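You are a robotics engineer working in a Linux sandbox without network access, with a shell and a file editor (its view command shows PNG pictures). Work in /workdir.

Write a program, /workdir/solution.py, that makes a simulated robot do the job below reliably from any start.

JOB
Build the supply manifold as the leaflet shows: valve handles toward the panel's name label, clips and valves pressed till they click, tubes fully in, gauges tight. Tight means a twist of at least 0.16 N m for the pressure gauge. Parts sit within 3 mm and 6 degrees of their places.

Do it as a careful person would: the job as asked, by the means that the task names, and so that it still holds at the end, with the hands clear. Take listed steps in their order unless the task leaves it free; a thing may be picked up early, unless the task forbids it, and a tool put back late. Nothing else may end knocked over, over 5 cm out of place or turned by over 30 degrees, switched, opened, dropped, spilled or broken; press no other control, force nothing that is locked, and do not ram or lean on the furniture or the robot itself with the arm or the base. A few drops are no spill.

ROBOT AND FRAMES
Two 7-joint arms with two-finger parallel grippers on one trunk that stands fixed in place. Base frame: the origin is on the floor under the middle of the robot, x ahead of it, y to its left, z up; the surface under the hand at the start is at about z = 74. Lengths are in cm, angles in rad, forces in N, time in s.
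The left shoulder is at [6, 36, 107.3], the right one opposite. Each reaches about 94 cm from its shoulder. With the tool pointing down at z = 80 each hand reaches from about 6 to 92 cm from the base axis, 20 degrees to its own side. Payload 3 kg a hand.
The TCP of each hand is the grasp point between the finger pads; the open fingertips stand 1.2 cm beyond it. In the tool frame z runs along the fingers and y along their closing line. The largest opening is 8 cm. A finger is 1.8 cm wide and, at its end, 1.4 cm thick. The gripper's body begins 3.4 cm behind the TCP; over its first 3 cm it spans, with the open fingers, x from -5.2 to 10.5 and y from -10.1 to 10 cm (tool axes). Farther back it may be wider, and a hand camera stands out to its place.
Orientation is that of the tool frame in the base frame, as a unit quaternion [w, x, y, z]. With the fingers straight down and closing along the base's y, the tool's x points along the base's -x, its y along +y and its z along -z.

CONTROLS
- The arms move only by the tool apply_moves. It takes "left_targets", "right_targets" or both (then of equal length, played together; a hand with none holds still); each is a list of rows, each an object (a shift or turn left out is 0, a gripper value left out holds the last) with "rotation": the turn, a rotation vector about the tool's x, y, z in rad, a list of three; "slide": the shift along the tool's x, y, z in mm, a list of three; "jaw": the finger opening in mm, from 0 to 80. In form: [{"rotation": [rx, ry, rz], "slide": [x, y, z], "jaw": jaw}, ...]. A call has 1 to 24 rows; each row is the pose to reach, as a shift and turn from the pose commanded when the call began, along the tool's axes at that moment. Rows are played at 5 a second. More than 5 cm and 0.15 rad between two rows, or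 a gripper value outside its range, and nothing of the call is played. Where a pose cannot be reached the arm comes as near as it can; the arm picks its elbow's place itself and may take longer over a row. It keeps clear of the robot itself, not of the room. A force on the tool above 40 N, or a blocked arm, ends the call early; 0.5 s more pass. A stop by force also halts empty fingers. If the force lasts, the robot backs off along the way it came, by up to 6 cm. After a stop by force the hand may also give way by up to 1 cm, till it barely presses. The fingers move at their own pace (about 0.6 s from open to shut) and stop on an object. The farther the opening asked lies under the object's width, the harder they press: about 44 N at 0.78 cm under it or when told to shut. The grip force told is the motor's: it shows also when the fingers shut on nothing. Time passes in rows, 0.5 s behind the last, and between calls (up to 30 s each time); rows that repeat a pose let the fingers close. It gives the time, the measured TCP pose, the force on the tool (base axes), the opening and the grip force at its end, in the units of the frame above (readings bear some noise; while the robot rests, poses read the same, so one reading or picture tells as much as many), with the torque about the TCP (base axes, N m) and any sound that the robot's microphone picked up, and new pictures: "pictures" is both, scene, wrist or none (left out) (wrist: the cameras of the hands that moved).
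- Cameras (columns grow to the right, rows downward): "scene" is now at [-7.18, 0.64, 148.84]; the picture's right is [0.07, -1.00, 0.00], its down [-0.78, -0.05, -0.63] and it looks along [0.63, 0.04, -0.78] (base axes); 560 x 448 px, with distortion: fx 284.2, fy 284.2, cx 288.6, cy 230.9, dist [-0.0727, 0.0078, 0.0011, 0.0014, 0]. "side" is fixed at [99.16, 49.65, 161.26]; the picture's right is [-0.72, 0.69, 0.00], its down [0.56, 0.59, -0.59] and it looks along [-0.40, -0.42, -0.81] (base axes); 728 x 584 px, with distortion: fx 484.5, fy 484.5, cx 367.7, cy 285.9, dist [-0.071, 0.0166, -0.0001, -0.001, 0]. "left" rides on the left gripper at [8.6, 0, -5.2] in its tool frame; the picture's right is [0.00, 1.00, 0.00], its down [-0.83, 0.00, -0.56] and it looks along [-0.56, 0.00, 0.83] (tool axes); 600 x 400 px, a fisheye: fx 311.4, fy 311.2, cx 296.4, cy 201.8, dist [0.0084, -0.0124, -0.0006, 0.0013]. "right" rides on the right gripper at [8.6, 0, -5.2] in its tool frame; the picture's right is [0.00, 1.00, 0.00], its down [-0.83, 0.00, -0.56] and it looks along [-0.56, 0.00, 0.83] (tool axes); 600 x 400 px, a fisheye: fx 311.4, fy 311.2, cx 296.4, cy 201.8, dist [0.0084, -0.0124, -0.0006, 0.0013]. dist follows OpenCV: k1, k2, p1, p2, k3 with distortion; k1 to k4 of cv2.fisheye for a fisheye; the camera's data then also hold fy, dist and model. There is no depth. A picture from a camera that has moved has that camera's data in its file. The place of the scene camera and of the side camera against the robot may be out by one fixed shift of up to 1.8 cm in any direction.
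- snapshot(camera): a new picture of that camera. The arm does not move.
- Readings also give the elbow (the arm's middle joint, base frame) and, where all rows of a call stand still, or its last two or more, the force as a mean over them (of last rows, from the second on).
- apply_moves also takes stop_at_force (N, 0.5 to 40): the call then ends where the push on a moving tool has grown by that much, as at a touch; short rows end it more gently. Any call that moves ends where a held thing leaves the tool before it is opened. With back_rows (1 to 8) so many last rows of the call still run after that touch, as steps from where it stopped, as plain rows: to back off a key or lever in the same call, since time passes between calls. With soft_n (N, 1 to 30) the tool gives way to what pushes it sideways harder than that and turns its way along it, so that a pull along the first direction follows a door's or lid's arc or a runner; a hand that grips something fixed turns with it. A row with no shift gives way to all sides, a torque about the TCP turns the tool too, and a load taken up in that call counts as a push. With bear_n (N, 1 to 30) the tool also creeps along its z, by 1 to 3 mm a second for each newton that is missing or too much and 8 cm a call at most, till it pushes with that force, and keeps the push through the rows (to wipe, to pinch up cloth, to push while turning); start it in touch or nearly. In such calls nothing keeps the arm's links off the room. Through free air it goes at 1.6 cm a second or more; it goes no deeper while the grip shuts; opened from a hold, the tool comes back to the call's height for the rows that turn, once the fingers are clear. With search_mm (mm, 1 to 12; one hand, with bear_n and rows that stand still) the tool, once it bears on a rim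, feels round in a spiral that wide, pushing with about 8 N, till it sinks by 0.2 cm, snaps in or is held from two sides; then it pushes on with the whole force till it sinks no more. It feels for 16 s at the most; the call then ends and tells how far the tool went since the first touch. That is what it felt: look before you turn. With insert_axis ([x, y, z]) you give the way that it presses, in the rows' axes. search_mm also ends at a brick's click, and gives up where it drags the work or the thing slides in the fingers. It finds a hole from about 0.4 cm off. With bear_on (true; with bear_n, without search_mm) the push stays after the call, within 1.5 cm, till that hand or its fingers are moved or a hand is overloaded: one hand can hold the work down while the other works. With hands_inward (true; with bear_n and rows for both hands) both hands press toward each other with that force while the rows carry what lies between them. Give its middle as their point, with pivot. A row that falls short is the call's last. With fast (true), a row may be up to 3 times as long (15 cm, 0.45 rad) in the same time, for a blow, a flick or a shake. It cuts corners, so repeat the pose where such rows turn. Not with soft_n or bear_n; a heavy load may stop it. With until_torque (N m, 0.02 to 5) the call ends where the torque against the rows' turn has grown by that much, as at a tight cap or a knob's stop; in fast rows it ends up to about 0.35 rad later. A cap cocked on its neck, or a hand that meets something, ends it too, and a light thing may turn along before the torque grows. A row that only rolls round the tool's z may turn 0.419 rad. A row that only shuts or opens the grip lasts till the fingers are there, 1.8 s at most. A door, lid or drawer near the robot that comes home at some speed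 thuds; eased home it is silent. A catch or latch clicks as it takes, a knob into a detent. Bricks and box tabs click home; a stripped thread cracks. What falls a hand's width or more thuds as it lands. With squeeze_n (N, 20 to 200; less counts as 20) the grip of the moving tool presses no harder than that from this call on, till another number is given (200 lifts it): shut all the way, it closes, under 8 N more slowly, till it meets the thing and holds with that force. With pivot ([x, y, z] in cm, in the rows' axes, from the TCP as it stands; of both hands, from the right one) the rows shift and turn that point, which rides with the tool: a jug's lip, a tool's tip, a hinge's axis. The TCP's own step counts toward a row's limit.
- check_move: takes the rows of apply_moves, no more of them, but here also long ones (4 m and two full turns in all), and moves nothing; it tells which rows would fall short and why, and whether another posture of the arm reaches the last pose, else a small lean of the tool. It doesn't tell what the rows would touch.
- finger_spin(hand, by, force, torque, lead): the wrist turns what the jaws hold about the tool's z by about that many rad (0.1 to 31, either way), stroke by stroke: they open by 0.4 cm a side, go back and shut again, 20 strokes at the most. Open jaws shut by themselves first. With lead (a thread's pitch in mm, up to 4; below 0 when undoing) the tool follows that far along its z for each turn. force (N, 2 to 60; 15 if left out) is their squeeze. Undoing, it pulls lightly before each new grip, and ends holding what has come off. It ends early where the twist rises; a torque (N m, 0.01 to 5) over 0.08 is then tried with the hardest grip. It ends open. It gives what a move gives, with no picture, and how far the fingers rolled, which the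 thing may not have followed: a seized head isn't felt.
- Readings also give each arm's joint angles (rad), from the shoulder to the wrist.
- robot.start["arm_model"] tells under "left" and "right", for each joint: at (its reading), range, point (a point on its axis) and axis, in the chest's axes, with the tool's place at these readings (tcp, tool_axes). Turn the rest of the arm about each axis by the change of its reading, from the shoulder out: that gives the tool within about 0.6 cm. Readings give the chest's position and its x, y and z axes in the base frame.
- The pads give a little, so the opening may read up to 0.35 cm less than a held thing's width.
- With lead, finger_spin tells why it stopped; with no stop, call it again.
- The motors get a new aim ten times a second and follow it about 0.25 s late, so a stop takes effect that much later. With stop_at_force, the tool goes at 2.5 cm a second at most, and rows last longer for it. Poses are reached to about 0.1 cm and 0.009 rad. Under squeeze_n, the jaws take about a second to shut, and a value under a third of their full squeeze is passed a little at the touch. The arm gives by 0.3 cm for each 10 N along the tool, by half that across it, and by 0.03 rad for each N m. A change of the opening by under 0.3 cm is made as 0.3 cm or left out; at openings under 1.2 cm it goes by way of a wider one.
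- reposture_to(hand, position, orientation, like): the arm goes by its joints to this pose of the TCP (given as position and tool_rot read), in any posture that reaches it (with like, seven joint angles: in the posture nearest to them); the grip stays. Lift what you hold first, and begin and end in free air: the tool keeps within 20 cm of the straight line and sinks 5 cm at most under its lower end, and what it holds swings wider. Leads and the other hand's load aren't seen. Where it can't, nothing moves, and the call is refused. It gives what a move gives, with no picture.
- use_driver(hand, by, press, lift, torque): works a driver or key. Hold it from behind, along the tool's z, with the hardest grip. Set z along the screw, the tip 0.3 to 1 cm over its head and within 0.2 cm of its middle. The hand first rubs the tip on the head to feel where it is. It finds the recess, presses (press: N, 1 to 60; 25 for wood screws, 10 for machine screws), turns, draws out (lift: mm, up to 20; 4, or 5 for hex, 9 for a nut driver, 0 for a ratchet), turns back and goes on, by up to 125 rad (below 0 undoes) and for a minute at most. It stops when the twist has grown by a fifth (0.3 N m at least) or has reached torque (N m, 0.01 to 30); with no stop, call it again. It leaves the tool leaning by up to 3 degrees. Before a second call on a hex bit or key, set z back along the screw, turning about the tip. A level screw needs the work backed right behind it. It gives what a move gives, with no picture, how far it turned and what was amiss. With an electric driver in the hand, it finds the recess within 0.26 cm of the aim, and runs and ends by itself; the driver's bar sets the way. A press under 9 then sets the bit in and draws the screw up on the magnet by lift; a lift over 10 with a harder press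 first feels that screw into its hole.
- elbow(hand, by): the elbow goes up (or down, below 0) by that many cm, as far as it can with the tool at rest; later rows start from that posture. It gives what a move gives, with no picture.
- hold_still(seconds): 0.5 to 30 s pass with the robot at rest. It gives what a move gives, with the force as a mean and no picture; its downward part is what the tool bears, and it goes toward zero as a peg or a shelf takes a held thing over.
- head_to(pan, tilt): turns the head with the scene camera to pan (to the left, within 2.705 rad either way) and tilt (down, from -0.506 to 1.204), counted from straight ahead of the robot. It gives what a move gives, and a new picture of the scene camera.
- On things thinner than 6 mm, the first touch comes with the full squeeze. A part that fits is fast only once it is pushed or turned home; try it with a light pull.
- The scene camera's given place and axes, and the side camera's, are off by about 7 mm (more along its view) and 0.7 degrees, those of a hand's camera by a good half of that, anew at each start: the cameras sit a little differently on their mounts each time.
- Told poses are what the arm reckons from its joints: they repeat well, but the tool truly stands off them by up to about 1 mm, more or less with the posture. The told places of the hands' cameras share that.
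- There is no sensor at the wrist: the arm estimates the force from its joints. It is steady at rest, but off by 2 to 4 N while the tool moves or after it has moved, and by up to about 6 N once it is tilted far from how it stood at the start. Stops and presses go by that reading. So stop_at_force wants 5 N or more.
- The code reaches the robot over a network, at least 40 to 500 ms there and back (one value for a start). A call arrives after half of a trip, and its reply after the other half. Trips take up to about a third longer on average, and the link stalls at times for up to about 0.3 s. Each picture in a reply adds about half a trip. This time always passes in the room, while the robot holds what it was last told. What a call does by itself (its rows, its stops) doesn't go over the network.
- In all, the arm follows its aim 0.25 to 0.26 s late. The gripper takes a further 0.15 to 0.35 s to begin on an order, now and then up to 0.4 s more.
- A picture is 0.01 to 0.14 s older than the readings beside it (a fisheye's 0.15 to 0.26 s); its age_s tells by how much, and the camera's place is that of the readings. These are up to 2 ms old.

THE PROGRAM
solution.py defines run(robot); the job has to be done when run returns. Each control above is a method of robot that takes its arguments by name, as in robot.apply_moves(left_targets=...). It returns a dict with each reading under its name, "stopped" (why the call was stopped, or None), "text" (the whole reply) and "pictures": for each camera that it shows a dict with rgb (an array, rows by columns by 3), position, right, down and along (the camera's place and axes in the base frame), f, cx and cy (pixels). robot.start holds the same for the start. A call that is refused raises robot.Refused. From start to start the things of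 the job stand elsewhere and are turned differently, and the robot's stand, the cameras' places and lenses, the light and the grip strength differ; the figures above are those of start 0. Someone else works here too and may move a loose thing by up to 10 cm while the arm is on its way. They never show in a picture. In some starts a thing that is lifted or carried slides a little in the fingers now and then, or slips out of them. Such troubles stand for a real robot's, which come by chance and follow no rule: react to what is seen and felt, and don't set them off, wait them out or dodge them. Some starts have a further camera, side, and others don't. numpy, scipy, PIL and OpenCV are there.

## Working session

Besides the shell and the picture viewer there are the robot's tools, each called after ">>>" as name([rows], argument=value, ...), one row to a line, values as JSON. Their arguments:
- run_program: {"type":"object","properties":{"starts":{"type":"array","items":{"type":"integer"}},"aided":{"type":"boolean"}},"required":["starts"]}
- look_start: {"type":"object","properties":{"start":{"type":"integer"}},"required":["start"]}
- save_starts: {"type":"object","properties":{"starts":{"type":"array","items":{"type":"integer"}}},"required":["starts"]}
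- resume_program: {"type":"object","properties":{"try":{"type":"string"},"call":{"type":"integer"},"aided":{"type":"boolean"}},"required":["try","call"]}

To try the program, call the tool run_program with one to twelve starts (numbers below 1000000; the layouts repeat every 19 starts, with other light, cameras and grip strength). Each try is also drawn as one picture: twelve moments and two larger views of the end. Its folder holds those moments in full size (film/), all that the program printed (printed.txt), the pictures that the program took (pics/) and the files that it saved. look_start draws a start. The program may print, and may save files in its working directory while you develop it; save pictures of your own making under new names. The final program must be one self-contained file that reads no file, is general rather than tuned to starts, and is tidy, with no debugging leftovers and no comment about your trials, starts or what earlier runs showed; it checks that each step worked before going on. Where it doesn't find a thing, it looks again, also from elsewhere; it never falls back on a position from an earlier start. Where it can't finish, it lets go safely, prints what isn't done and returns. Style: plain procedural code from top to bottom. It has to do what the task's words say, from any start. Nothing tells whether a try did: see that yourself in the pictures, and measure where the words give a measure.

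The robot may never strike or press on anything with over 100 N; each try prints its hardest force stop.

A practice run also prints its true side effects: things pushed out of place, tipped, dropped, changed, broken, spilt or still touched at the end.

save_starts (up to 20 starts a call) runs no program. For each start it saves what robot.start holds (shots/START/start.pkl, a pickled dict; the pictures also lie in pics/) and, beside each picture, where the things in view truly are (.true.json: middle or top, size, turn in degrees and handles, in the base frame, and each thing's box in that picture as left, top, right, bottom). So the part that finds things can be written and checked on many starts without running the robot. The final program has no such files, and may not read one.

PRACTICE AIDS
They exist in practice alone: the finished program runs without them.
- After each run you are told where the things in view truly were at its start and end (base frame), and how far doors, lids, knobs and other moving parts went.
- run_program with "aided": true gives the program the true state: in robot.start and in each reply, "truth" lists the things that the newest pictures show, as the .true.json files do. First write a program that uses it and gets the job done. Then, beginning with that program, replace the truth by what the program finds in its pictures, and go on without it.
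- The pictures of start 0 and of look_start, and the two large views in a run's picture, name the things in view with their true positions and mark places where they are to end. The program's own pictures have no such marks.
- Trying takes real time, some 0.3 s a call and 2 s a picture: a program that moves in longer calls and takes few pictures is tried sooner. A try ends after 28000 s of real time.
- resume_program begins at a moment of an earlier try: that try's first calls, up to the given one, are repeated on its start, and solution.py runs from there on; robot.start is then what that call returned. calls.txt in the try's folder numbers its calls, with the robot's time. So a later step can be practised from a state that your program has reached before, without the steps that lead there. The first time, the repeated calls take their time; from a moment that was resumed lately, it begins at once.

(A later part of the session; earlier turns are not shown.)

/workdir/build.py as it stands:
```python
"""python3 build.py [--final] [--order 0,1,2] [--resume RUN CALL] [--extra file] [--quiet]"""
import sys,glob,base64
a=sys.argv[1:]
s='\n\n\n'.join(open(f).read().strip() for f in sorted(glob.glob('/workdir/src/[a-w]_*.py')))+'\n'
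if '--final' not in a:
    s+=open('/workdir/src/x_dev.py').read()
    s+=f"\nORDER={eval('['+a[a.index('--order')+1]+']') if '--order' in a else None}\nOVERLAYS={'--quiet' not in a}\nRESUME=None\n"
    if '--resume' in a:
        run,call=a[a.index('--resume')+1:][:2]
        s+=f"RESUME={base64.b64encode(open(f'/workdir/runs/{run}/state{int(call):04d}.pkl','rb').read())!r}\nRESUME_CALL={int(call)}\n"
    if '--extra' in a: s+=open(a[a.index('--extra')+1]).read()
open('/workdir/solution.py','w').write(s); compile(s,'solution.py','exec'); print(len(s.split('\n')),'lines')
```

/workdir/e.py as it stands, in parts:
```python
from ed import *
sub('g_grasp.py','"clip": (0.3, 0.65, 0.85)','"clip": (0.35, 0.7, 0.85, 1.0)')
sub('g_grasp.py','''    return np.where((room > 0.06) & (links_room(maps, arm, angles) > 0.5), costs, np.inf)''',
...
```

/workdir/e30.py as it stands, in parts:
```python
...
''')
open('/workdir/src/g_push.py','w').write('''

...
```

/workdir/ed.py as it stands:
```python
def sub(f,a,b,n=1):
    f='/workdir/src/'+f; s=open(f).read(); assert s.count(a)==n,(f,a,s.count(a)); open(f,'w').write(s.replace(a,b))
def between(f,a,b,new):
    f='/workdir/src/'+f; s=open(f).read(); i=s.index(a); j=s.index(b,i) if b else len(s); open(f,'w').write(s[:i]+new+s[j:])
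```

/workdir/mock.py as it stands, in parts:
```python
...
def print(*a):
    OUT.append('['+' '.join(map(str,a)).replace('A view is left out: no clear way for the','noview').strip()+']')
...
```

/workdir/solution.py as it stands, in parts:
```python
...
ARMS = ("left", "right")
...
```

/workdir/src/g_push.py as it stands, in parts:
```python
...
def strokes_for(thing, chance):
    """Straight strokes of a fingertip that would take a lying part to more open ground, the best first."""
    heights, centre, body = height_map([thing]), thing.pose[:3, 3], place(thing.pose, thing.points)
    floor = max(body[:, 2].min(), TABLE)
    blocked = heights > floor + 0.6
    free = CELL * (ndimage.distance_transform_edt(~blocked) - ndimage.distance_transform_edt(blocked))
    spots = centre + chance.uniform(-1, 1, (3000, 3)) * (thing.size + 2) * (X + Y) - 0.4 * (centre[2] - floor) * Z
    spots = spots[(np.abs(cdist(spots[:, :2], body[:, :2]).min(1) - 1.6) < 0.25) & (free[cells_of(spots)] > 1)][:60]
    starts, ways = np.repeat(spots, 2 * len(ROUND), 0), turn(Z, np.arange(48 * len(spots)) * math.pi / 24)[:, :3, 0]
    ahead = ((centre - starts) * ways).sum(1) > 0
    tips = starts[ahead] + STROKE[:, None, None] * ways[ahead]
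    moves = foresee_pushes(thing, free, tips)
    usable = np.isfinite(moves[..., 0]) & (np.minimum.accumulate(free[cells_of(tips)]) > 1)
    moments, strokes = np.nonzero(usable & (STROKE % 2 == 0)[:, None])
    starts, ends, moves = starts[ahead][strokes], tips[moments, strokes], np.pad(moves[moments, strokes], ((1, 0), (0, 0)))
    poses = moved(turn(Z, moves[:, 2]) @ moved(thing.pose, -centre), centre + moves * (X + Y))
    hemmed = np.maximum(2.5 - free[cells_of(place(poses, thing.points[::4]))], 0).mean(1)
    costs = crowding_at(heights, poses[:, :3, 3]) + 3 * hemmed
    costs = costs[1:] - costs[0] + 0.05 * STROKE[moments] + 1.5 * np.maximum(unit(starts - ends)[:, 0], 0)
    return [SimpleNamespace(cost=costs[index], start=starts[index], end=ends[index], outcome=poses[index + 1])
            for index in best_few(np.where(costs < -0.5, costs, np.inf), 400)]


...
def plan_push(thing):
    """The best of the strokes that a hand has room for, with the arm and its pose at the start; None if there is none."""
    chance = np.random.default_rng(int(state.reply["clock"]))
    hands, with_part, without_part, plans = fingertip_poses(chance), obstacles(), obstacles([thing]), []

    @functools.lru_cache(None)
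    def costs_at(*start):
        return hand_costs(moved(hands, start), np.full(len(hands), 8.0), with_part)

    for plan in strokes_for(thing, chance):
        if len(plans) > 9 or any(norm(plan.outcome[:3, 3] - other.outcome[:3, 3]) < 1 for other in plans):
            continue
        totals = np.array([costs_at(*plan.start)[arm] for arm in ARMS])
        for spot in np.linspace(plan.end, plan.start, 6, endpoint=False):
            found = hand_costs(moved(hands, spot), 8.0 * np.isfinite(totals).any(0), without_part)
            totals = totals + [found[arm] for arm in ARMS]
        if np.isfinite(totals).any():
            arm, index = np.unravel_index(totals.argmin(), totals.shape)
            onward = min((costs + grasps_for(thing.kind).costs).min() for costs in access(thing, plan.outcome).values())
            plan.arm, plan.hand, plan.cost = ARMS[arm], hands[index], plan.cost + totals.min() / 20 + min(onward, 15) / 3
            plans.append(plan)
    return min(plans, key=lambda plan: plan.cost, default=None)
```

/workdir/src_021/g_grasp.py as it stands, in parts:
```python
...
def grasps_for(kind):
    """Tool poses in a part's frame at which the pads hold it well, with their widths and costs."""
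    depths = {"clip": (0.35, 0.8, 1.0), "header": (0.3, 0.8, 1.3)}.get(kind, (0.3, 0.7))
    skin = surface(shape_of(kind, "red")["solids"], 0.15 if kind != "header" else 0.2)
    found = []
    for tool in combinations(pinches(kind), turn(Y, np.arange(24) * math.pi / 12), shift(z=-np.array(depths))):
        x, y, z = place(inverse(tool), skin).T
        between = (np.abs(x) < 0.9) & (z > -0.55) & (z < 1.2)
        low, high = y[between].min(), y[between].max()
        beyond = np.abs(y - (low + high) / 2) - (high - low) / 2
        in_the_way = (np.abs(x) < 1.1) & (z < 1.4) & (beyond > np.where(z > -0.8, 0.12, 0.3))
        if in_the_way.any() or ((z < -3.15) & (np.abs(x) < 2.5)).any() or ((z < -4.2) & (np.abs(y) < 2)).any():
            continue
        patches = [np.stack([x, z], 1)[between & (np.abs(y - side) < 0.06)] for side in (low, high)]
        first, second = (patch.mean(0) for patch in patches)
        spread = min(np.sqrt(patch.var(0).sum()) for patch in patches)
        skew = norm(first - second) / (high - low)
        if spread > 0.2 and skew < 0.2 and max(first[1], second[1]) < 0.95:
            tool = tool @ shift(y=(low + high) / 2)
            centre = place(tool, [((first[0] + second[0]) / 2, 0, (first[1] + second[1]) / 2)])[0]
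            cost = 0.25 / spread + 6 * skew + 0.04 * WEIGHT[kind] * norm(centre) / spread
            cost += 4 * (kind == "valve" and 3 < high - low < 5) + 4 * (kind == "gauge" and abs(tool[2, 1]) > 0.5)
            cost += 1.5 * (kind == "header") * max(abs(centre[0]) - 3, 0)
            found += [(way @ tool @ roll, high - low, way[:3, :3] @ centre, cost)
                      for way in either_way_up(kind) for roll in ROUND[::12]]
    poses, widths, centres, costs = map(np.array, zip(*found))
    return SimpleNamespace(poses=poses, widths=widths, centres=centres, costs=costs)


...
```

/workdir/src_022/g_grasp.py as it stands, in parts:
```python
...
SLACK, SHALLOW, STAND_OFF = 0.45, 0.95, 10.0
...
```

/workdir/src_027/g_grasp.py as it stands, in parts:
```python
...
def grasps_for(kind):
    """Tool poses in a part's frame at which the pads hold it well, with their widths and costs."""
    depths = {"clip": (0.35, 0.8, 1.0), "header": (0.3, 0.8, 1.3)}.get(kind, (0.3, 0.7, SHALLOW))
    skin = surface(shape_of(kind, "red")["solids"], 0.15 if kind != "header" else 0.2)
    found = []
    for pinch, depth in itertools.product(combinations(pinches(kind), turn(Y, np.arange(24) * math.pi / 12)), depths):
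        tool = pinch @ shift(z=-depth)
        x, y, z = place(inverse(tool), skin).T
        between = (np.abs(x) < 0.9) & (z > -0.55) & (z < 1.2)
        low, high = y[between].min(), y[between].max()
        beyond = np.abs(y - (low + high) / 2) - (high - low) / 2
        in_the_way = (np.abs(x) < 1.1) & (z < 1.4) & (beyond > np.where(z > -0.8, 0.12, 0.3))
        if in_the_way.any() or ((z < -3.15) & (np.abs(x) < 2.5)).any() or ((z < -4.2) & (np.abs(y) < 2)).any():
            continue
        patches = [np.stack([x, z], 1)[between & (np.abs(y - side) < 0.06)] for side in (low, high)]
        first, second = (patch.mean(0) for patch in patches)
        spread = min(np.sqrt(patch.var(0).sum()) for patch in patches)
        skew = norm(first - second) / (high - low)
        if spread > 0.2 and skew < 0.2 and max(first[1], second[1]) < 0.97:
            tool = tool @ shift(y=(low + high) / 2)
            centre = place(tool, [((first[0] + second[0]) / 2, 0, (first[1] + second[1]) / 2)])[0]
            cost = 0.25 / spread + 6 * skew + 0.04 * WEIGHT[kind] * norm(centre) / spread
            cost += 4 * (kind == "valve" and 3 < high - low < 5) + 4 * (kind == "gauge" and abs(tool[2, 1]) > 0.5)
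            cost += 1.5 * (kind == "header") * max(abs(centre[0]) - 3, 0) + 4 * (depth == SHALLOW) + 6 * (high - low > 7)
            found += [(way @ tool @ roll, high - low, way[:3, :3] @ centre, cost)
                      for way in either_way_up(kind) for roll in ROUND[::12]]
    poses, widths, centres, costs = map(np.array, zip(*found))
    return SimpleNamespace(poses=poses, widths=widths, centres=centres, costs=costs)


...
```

```bash
cd /workdir; cat src/f_find.py
```

```text
# ---------------------------------------------------------------- finding things

# The shares of a thing's borders that the pictures must show for it to count as found.
SURE, LIKELY = 0.55, 0.35


def find_table(view):
    """Finds the green table top in a picture from the head; there are walls at its left and behind it."""
    xs, ys = np.meshgrid(np.arange(15, 150.0), np.arange(-115, 115.0), indexing="ij")
    spots = project(view, np.stack([xs, ys, np.full_like(xs, TABLE)], -1))
    red, green, _ = np.moveaxis(sample(cv2.blur(view.light, (3, 3)), *spots), -1, 0)
    greenish = (sample(view.shares[..., 0], *spots) > 90) & (green > 1.15 * red)
    patches = ndimage.label(ndimage.binary_opening(greenish))[0]
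    top = (patches > 0) & (np.bincount(patches.ravel())[patches] > 400)
    if top.sum() < 3000:
        return False
    state.front, state.back = xs[top.sum(1) > 20][0, 0], xs[top].max()
    state.right, state.left = ys[0, top.sum(0) > 20][[0, -1]]
    state.middle = (state.left + state.right) / 2
    state.table = np.array([box(((state.front + state.back) / 2, state.middle, TABLE - 1),
                                (state.back - state.front, state.left - state.right, 2), "green")], SOLID)
    return True


def find_leaflet(view):
    """Finds the white leaflet, which leans back on its stand, in a picture from the head."""
    rim = np.array([(0, side, height) for side in (-21, 21) for height in np.linspace(2, 28, 8)]
                   + [(0, side, height) for side in np.linspace(-19, 19, 10) for height in (0, 30)])
    inward = np.where(np.abs(rim[:, 1:2]) > 20, -np.sign(rim[:, 1:2]) * Y, np.sign(15 - rim[:, 2:]) * Z)
    white = cv2.GaussianBlur(view.shares[..., COLOURS.index("white")], (0, 0), 1)
    spots = shift(*np.meshgrid(np.arange(state.front + 20, state.back - 10), state.middle + np.arange(-40, 41)), TABLE)
    found = []
    for yaw in turn(Z, np.linspace(-0.5, 0.5, 21)):
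        poses = spots.reshape(-1, 4, 4) @ yaw @ turn(Y, LEAN)
        inner, outer = (sample(white, *project(view, place(poses, rim + way * inward))).mean(1) for way in (1, -1.5))
        found.append(((inner - outer).max(), poses[(inner - outer).argmax()]))
    contrast, where = max(found, key=lambda entry: entry[0])
    return new_thing("leaflet", None, where) if contrast > 60 else None


VOXEL = 0.4
SIGHTS = [Z] + [(turn(Z, step * math.pi / 3 + lean) @ turn(Y, lean))[:3, 2] for lean in (0.4, 0.7) for step in range(6)]


def evidence(views):
    """For a grid of places over the table, how often the views show each material there."""
    corner = np.array([state.front - 3, state.right, TABLE + VOXEL / 2])
    counts = (155, int((state.left - state.right) / VOXEL), 23)
    grid = (np.float32(corner) + VOXEL * np.stack(np.indices(counts, np.float32), -1)).reshape(-1, counts[2], 3)
    shares = np.zeros((len(COLOURS), len(grid), counts[2]), np.float32)
    for view in views:
        distance = norm(grid[:, 5] - camera_pose(view)[:3, 3])
        free = open_pixels(view)
        visible = sample(free, *project(view, grid[:, 5].reshape(counts[:2] + (3,)))).ravel() > 0
        near = np.nonzero((distance < 58) & visible)[0]
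        shown = view.shares * free[..., None]
        for part in np.array_split(near, 8) if len(near) > 8 else ():
            weight = (30 / np.maximum(distance[part], 25)).astype(np.float32) ** 2
            shares[:, part] += np.moveaxis(sample(shown, *project(view, grid[part])), -1, 0) * weight[:, None]
    seen = shares.sum(0) / 255
    shares /= 255 * (seen + 0.1)
    return SimpleNamespace(corner=corner, shares=shares.reshape(-1, *counts), seen=seen.reshape(counts))


def flat_guesses(volume, kind):
    """Poses at which a wooden slab's rim stands out from the green table, the likeliest first."""
    half = shape_of(kind, None)["solids"]["half"][0]
    green, wood = volume.shares[:2, :, :, int(2 * half[2] / VOXEL)]
    offsets = VOXEL * np.stack(np.mgrid[-55:56, -55:56], -1)
    yaws, scores = turn(Z, np.arange(0, math.pi, 0.04)), []
    for yaw in yaws:
        beyond = (np.abs(offsets @ yaw[:2, :2]) - half[:2]).max(-1)
        kernel = -np.sign(beyond) * (np.abs(beyond) < 1.5)
        scores.append(cv2.filter2D(wood - green, -1, kernel / np.abs(kernel).sum()))
    best, scores = np.argmax(scores, 0), np.max(scores, 0)
    peaks = np.argwhere((scores == ndimage.maximum_filter(scores, 9)) & (scores > 0.15))
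    for cell in sorted(map(tuple, peaks), key=lambda cell: -scores[cell]):
        for flip in ROUND[::12]:
            yield shift(*volume.corner[:2] + VOXEL * np.array(cell), TABLE) @ yaws[best[cell]] @ flip, scores[cell]


def resting_poses(kind):
    """The ways that a thing may stand or lie on the table, on a board, across its edge, on the panel or a header."""
    lying, levels = turn(X, math.pi / 2), (0, BOARD / 2, BOARD, PANEL) + (BAR,) * (kind != "header")
    turns = {"header": turn(X, np.array([0, 0.5, -0.5, math.pi / 2, -math.pi / 2])),
             "clip": [np.eye(4), turn(X, 0.3), turn(Y, 0.5), turn(Y, math.pi / 2)],
             "gauge": [np.eye(4), turn(X, math.pi), lying, turn(X, 1.0)],
             "valve": [np.eye(4), *turn(Y, math.pi / 2) @ turn(Z, np.array([0.5, 0.1, -0.4, -1.0, -1.57]))],
             "tube": [np.eye(4), lying]}[kind]
    lowest = [place(turned, shape_of(kind, "red")["dense"])[:, 2].min() for turned in turns]
    return [moved(turned, (TABLE + level - low) * Z) for turned, low in zip(turns, lowest) for level in levels]


@functools.lru_cache(None)
def signatures(kind, colour):
    """For each resting pose and each material: places round the thing, and the evidence to expect there."""
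    shape, chance, found = shape_of(kind, colour), np.random.default_rng(0), []
    for rest in resting_poses(kind):
        solids, marks = placed(rest, shape["solids"]), {}
        for material in set(solids["colour"]) - {len(COLOURS) - 1}:
            points = surface(solids[solids["colour"] == material], 2 * shape["spacing"])
            points = points[(points[:, 2] > TABLE) & (points[:, 2] < TABLE + 8.5)]
            if len(points):
                points = chance.choice(points, 96) + chance.normal(0, [0.7, 0.7, 0.4], (96, 3)) * shape["spacing"] * 4
                points[:, 2] = TABLE + VOXEL * (np.clip((points[:, 2] - TABLE) // VOXEL, 0, 22) + 0.5)
                first = [cast(solids, points + 40 * sight, np.tile(-sight, (96, 1)))[1] for sight in SIGHTS]
                expected = np.mean([(index >= 0) & (solids["colour"][index] == material) for index in first], 0)
                if expected.std() > 0.08:
                    marks[material] = points, expected.astype(np.float32)
        found.append((rest, marks))
    return found


def agreement(observed, expected):
    """Concordance of each row with the expected values: 1 when alike, 0 when unrelated."""
    mean = observed.mean(1)
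    spread = (observed * observed).mean(1) - mean ** 2 + expected.var() + (mean - expected.mean()) ** 2
    return 2 * (observed @ (expected - expected.mean())) / len(expected) / spread


def guesses(volume, kind, colour, taken):
    """Poses at which the evidence looks like the thing, the likeliest first; `taken` marks places to pass over."""
    size = shape_of(kind, colour)["size"]
    stride = 1 if size < 8 else 2
    yaws = turn(Z, np.linspace(0, 2 * math.pi, math.ceil(6.3 * size), endpoint=False))
    counts = volume.seen.shape
    poses, scores = [], []
    for rest, marks in signatures(kind, colour):
        level = min(int((rest[2, 3] - TABLE) / VOXEL), 22)
        filled = volume.shares[list(marks), :, :, level].sum(0)
        cells = stride * np.argwhere(((filled > 0.45) & ~taken[:, :, level])[::stride, ::stride])
        starts = (cells @ [counts[1] * counts[2], counts[2]])[:, None]
        for yaw in yaws if len(cells) else ():
            score = 0
            for material, (points, expected) in marks.items():
                steps = np.rint((place(yaw, points) - volume.corner * Z) / VOXEL).astype(int)
                steps = steps @ [counts[1] * counts[2], counts[2], 1]
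                observed = volume.shares[material].take(starts + steps, mode="clip")
                score = score + agreement(observed, expected) / len(marks)
            best = np.argsort(-score)[:60]
            poses.append(moved(yaw @ rest, np.pad(volume.corner[:2] + VOXEL * cells[best], ((0, 0), (0, 1)))))
            scores.append(score[best])
    if not poses:
        return
    poses, scores = np.concatenate(poses), np.concatenate(scores)
    order = np.argsort(-scores)[:(scores > 0.2).sum()]
    poses, scores, twins = poses[order], scores[order], combinations(either_way_up(kind), SYMMETRIES[kind])
    while len(poses):
        yield poses[0], scores[0]
        near = np.nonzero(norm(poses[:, :3, 3] - poses[0, :3, 3]) < max(1.6, size / 4))[0]
        alike = np.einsum("nij,sij->ns", poses[near, :3, :3], (poses[0] @ twins)[:, :3, :3]).max(1) > 2.6
        poses, scores = np.delete(poses, near[alike], 0), np.delete(scores, near[alike])


def best_views(views, thing, count):
    """The nearest views that have the thing in sight."""
    points = place(thing.pose, thing.points[::7])
    worth = [in_sight(view, points).mean() / norm(view.told[:3, 3] - thing.pose[:3, 3]) for view in views]
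    return [views[index] for index in np.argsort(worth)[::-1][:count] if worth[index] > 0]


def standing():
    """The known things that no hand carries."""
    return [thing for thing in state.things if not among(thing, [hold.thing for hold in state.holds.values()])]


def neighbours(thing, reach=12):
    return [other for other in standing()
            if other is not thing and norm(other.pose[:3, 3] - thing.pose[:3, 3]) < thing.size + other.size + reach]


def overlap(thing, other):
    """How deep two things reach into each other."""
    if norm(other.pose[:3, 3] - thing.pose[:3, 3]) > thing.size + other.size:
        return 0.0
    points = np.concatenate([thing.points, thing.solids["pose"][:, :3, 3]])
    return -distance_to(placed(other.pose, other.solids), place(thing.pose, points)).min()


def perched(thing, other):
    """Whether a part stands upright on the panel's pins, or on what is mounted."""
    return (other.mounted or other.kind == "panel") and abs(thing.pose[2, 2]) > 0.98 and thing.pose[2, 3] > TABLE + 6


def flat_prior(thing, give=3.0):
    """The prior of a panel or a board: it lies flat on the table."""
    flat = shift(*thing.pose[:2, 3], TABLE) @ turn(Z, math.atan2(thing.pose[1, 0], thing.pose[0, 0]))
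    return prior(thing, flat, flat, [give, give, 0.03, 0.001, 0.001, give / 12])


def swing_to(axis, goal):
    """The least turn that takes an axis to a direction."""
    across = np.cross(axis, goal)
    return spin(unit(across) * math.atan2(norm(across), axis @ goal))


def levelled(thing, where):
    """The turn nearest to `where` in which a part rests on level ground."""
    turned = pose(rotation=where[:3, :3])
    axis = turned[:3, 2] if thing.kind in ("valve", "tube", "gauge") else turned[:3, np.abs(turned[2, :3]).argmax()]
    if abs(axis[2]) > 0.75 or thing.kind in ("clip", "header"):
        return swing_to(axis, np.sign(axis[2]) * Z) @ turned
    return turned if thing.kind == "gauge" else swing_to(axis, unit(axis * [1, 1, 0])) @ turned


def resting_prior(thing, give=0.5):
    """The prior of a loose part: it touches the ground, and rests squarely on it where that is level."""
    floor, points, centre = floor_map(), place(thing.pose, thing.dense), thing.pose[:3, 3]
    under, body = floor[cells_of(points)], thing.dense[thing.dense[:, 1] > (-1.4 if thing.kind == "valve" else -np.inf)]
    if under.max() > TABLE + PANEL + 0.3:
        return prior(thing, thing.pose, shift(*centre), [give, give, 0.1] + [0.05] * 3)
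    leaning = any(other.kind in PARTS and overlap(thing, other) > -0.15 for other in neighbours(thing, 0))
    if leaning or under[norm(points[:, :2] - centre[:2]) < 0.5].min() < under.max() - 0.05 and not on_peg(thing):
        points = place(thing.pose, body)
        sunk = (cv2.erode(floor, disc(2))[cells_of(points)] - points[:, 2]).max()
        lifted, doubt = (moved(thing.pose, min(sunk, 0.4) * Z), 0.04) if sunk > -0.12 else (thing.pose, 0.15)
        return prior(thing, lifted, shift(*centre), [give, give, doubt] + [0.15] * 3)
    turned, ground = levelled(thing, thing.pose), TABLE + BOARD if on_peg(thing) else under.max()
    flat = moved(turned, np.append(centre[:2], ground - place(turned, body)[:, 2].min()))
    if thing.kind in ("valve", "tube", "gauge") and abs(flat[2, 2]) < 0.75:
        return prior(thing, flat, frame(flat[:3, 3], Z, flat[:3, 2]), [give, give, 0.04, 0.3, 0.02, 0.2])
    return prior(thing, flat, shift(*flat[:3, 3]), [give, give, 0.02, 0.004, 0.004, 0.2])


def on_peg(thing):
    upright = thing.kind in ("valve", "tube", "gauge") and abs(thing.pose[2, 2]) > 0.95
    return upright and any(norm(peg - thing.pose[:2, 3]) < 0.6 for peg in state.pegs)


def floor_map():
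    """The height of what the parts lie on."""
    return height_map([thing for thing in state.things if thing.kind in PARTS and not thing.mounted])


def mark_pegs():
    """Enters the boards' pegs in the ground; the parts that stand on them tell which way round a board lies."""
    tubes = [thing.pose[:2, 3] for thing in state.things if thing.kind == "tube"]
    for board in (thing for thing in state.things if thing.kind == "board" and tubes):
        ways = [place(board.pose, PEGS * [across, along, 1])[:, :2] for across in (1, -1) for along in (1, -1)]
        state.pegs += list(max(ways, key=lambda pegs: (cdist(pegs, tubes) < 0.8).sum()))
    for peg in state.pegs:
        points = surface(np.array([rod((*peg, TABLE + BOARD), 0.65, 2 * PEG)], SOLID), CELL / 2)
        np.maximum.at(state.ground, cells_of(points), points[:, 2].astype(np.float32))


def settle(views, thing, reaches):
    """Fits one thing to the views and notes how well they bear it out."""
    views = best_views(views, thing, 8)
    nudges = [view.nudge for view in views]
    flat = [flat_prior(thing)] if thing.kind in ("panel", "board") else []
    thing.support, thing.border = support(refine(views, [thing], neighbours(thing), reaches, flat))
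    for view, nudge in zip(views, nudges):
        view.nudge = nudge


def occupied(volume):
    """The voxels that known things fill."""
    taken = np.zeros(volume.seen.shape, bool)
    for thing in state.things:
        cells = np.rint((place(thing.pose, thing.dense) - volume.corner) / VOXEL).astype(int)
        taken[tuple(cells[((cells >= 0) & (cells < taken.shape)).all(1)].T)] = True
    return ndimage.binary_fill_holes(ndimage.binary_dilation(taken)) | cloth(volume)[..., None]


def cloth(volume):
    """Where the red rag lies: red that is broader than any part."""
    red = (volume.shares[COLOURS.index("red"), :, :, 1:6].mean(2) > 0.4).astype(np.uint8)
    return cv2.dilate(cv2.erode(cv2.morphologyEx(red, cv2.MORPH_CLOSE, disc(2)), disc(8)), disc(15)) > 0


def mark_cloth(volume):
    spots = volume.corner[:2] + VOXEL * np.argwhere(cloth(volume))
    covered = np.zeros(CELLS, np.uint8)
    covered[cells_of(spots)] = 1
    state.ground = np.maximum(state.ground, cv2.dilate(covered, disc(2)) * np.float32(TABLE + 5))


def find(volume, views, kind, wanted, hints=()):
    """Adds things of a kind to the known things: at most `wanted` of each colour. `hints` are poses to try first."""
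    reaches = (7, 5, 3, 3, 2) if kind in PARTS else (14, 10, 7, 4, 3)
    taken, tried = occupied(volume), []
    for colour, count in wanted.items():
        offered = guesses(volume, kind, colour, taken) if kind in PARTS else flat_guesses(volume, kind)
        for where, score in itertools.chain(((hint, 0.3) for hint in hints), itertools.islice(offered, 12 + 8 * count)):
            sure = pick_apart([thing for thing in tried if thing.support > SURE and thing.colour == colour], wanted)
            if len(sure) == count and score < 0.85 * min(other.score for other in sure):
                break
            thing = new_thing(kind, colour, where)
            settle(views, thing, reaches)
            thing.score = score
            if kind in REVERSIBLE and thing.pose[2, 2] < 0:
                thing.pose = thing.pose @ FLIP
            solid = [other for other in state.things if not perched(thing, other)]
            at_edge = min(thing.pose[:2, 3] - (state.front, state.right)) < 3
            if thing.support > (SURE if at_edge else LIKELY) and all(overlap(thing, other) < 0.5 for other in solid):
                tried.append(thing)
    state.things += pick_apart(tried, wanted)


def pick_apart(things, wanted):
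    """The best borne out of the things that do not claim the same place."""
    kept = []
    for thing in sorted(things, key=lambda thing: -thing.support - 0.3 * thing.score):
        if (sum(other.colour == thing.colour for other in kept) < wanted[thing.colour]
                and all(overlap(thing, other) < 0.4 for other in kept)):
            kept.append(thing)
    return kept
```

```bash
cd /workdir; cat > e34.py <<'EOF'
from ed import *
sub('g_grasp.py','''            cost += 1.5 * (kind == "header") * max(abs(centre[0]) - 3, 0) + 4 * (depth == SHALLOW) + 6 * (high - low > 7)
''','''            cost += 1.5 * (kind == "header") * max(abs(centre[0]) - 3, 0)
            cost += 4 * (depth == SHALLOW) + 6 * (high - low > 7)
''')
sub('g_push.py','''    starts, ends, moves = starts[ahead][strokes], tips[moments, strokes], np.pad(moves[moments, strokes], ((1, 0), (0, 0)))
''','''    starts, ends = starts[ahead][strokes], tips[moments, strokes]
    moves = np.concatenate([np.zeros((1, 3)), moves[moments, strokes]])
''')
sub('g_push.py','"""The best of the strokes that a hand has room for, with the arm and its pose at the start; None if there is none."""','"""The best of the strokes that a hand has room for, with the arm and its pose; None if there is none."""')
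sub('g_push.py','''            plan.arm, plan.hand, plan.cost = ARMS[arm], hands[index], plan.cost + totals.min() / 20 + min(onward, 15) / 3
''','''            plan.arm, plan.hand = ARMS[arm], hands[index]
            plan.cost += totals.min() / 20 + min(onward, 15) / 3
''')
EOF
python3 e34.py; awk 'length>120{print FILENAME": "FNR": "length}' src/[a-w]_*.py; python3 build.py --final; python3 -m pyflakes solution.py 2>&1 | head; wc solution.py; cp solution.py final_030.py; cp -r src src_030; python3 build.py --quiet; python3 -c "print([(s,s%19) for s in range(600,630)])"
```

```text
2662 lines
python3.13: No module named pyflakes
  2661  16332 131623 solution.py
2782 lines
[(600, 11), (601, 12), (602, 13), (603, 14), (604, 15), (605, 16), (606, 17), (607, 18), (608, 0), (609, 1), (610, 2), (611, 3), (612, 4), (613, 5), (614, 6), (615, 7), (616, 8), (617, 9), (618, 10), (619, 11), (620, 12), (621, 13), (622, 14), (623, 15), (624, 16), (625, 17), (626, 18), (627, 0), (628, 1), (629, 2)]
```

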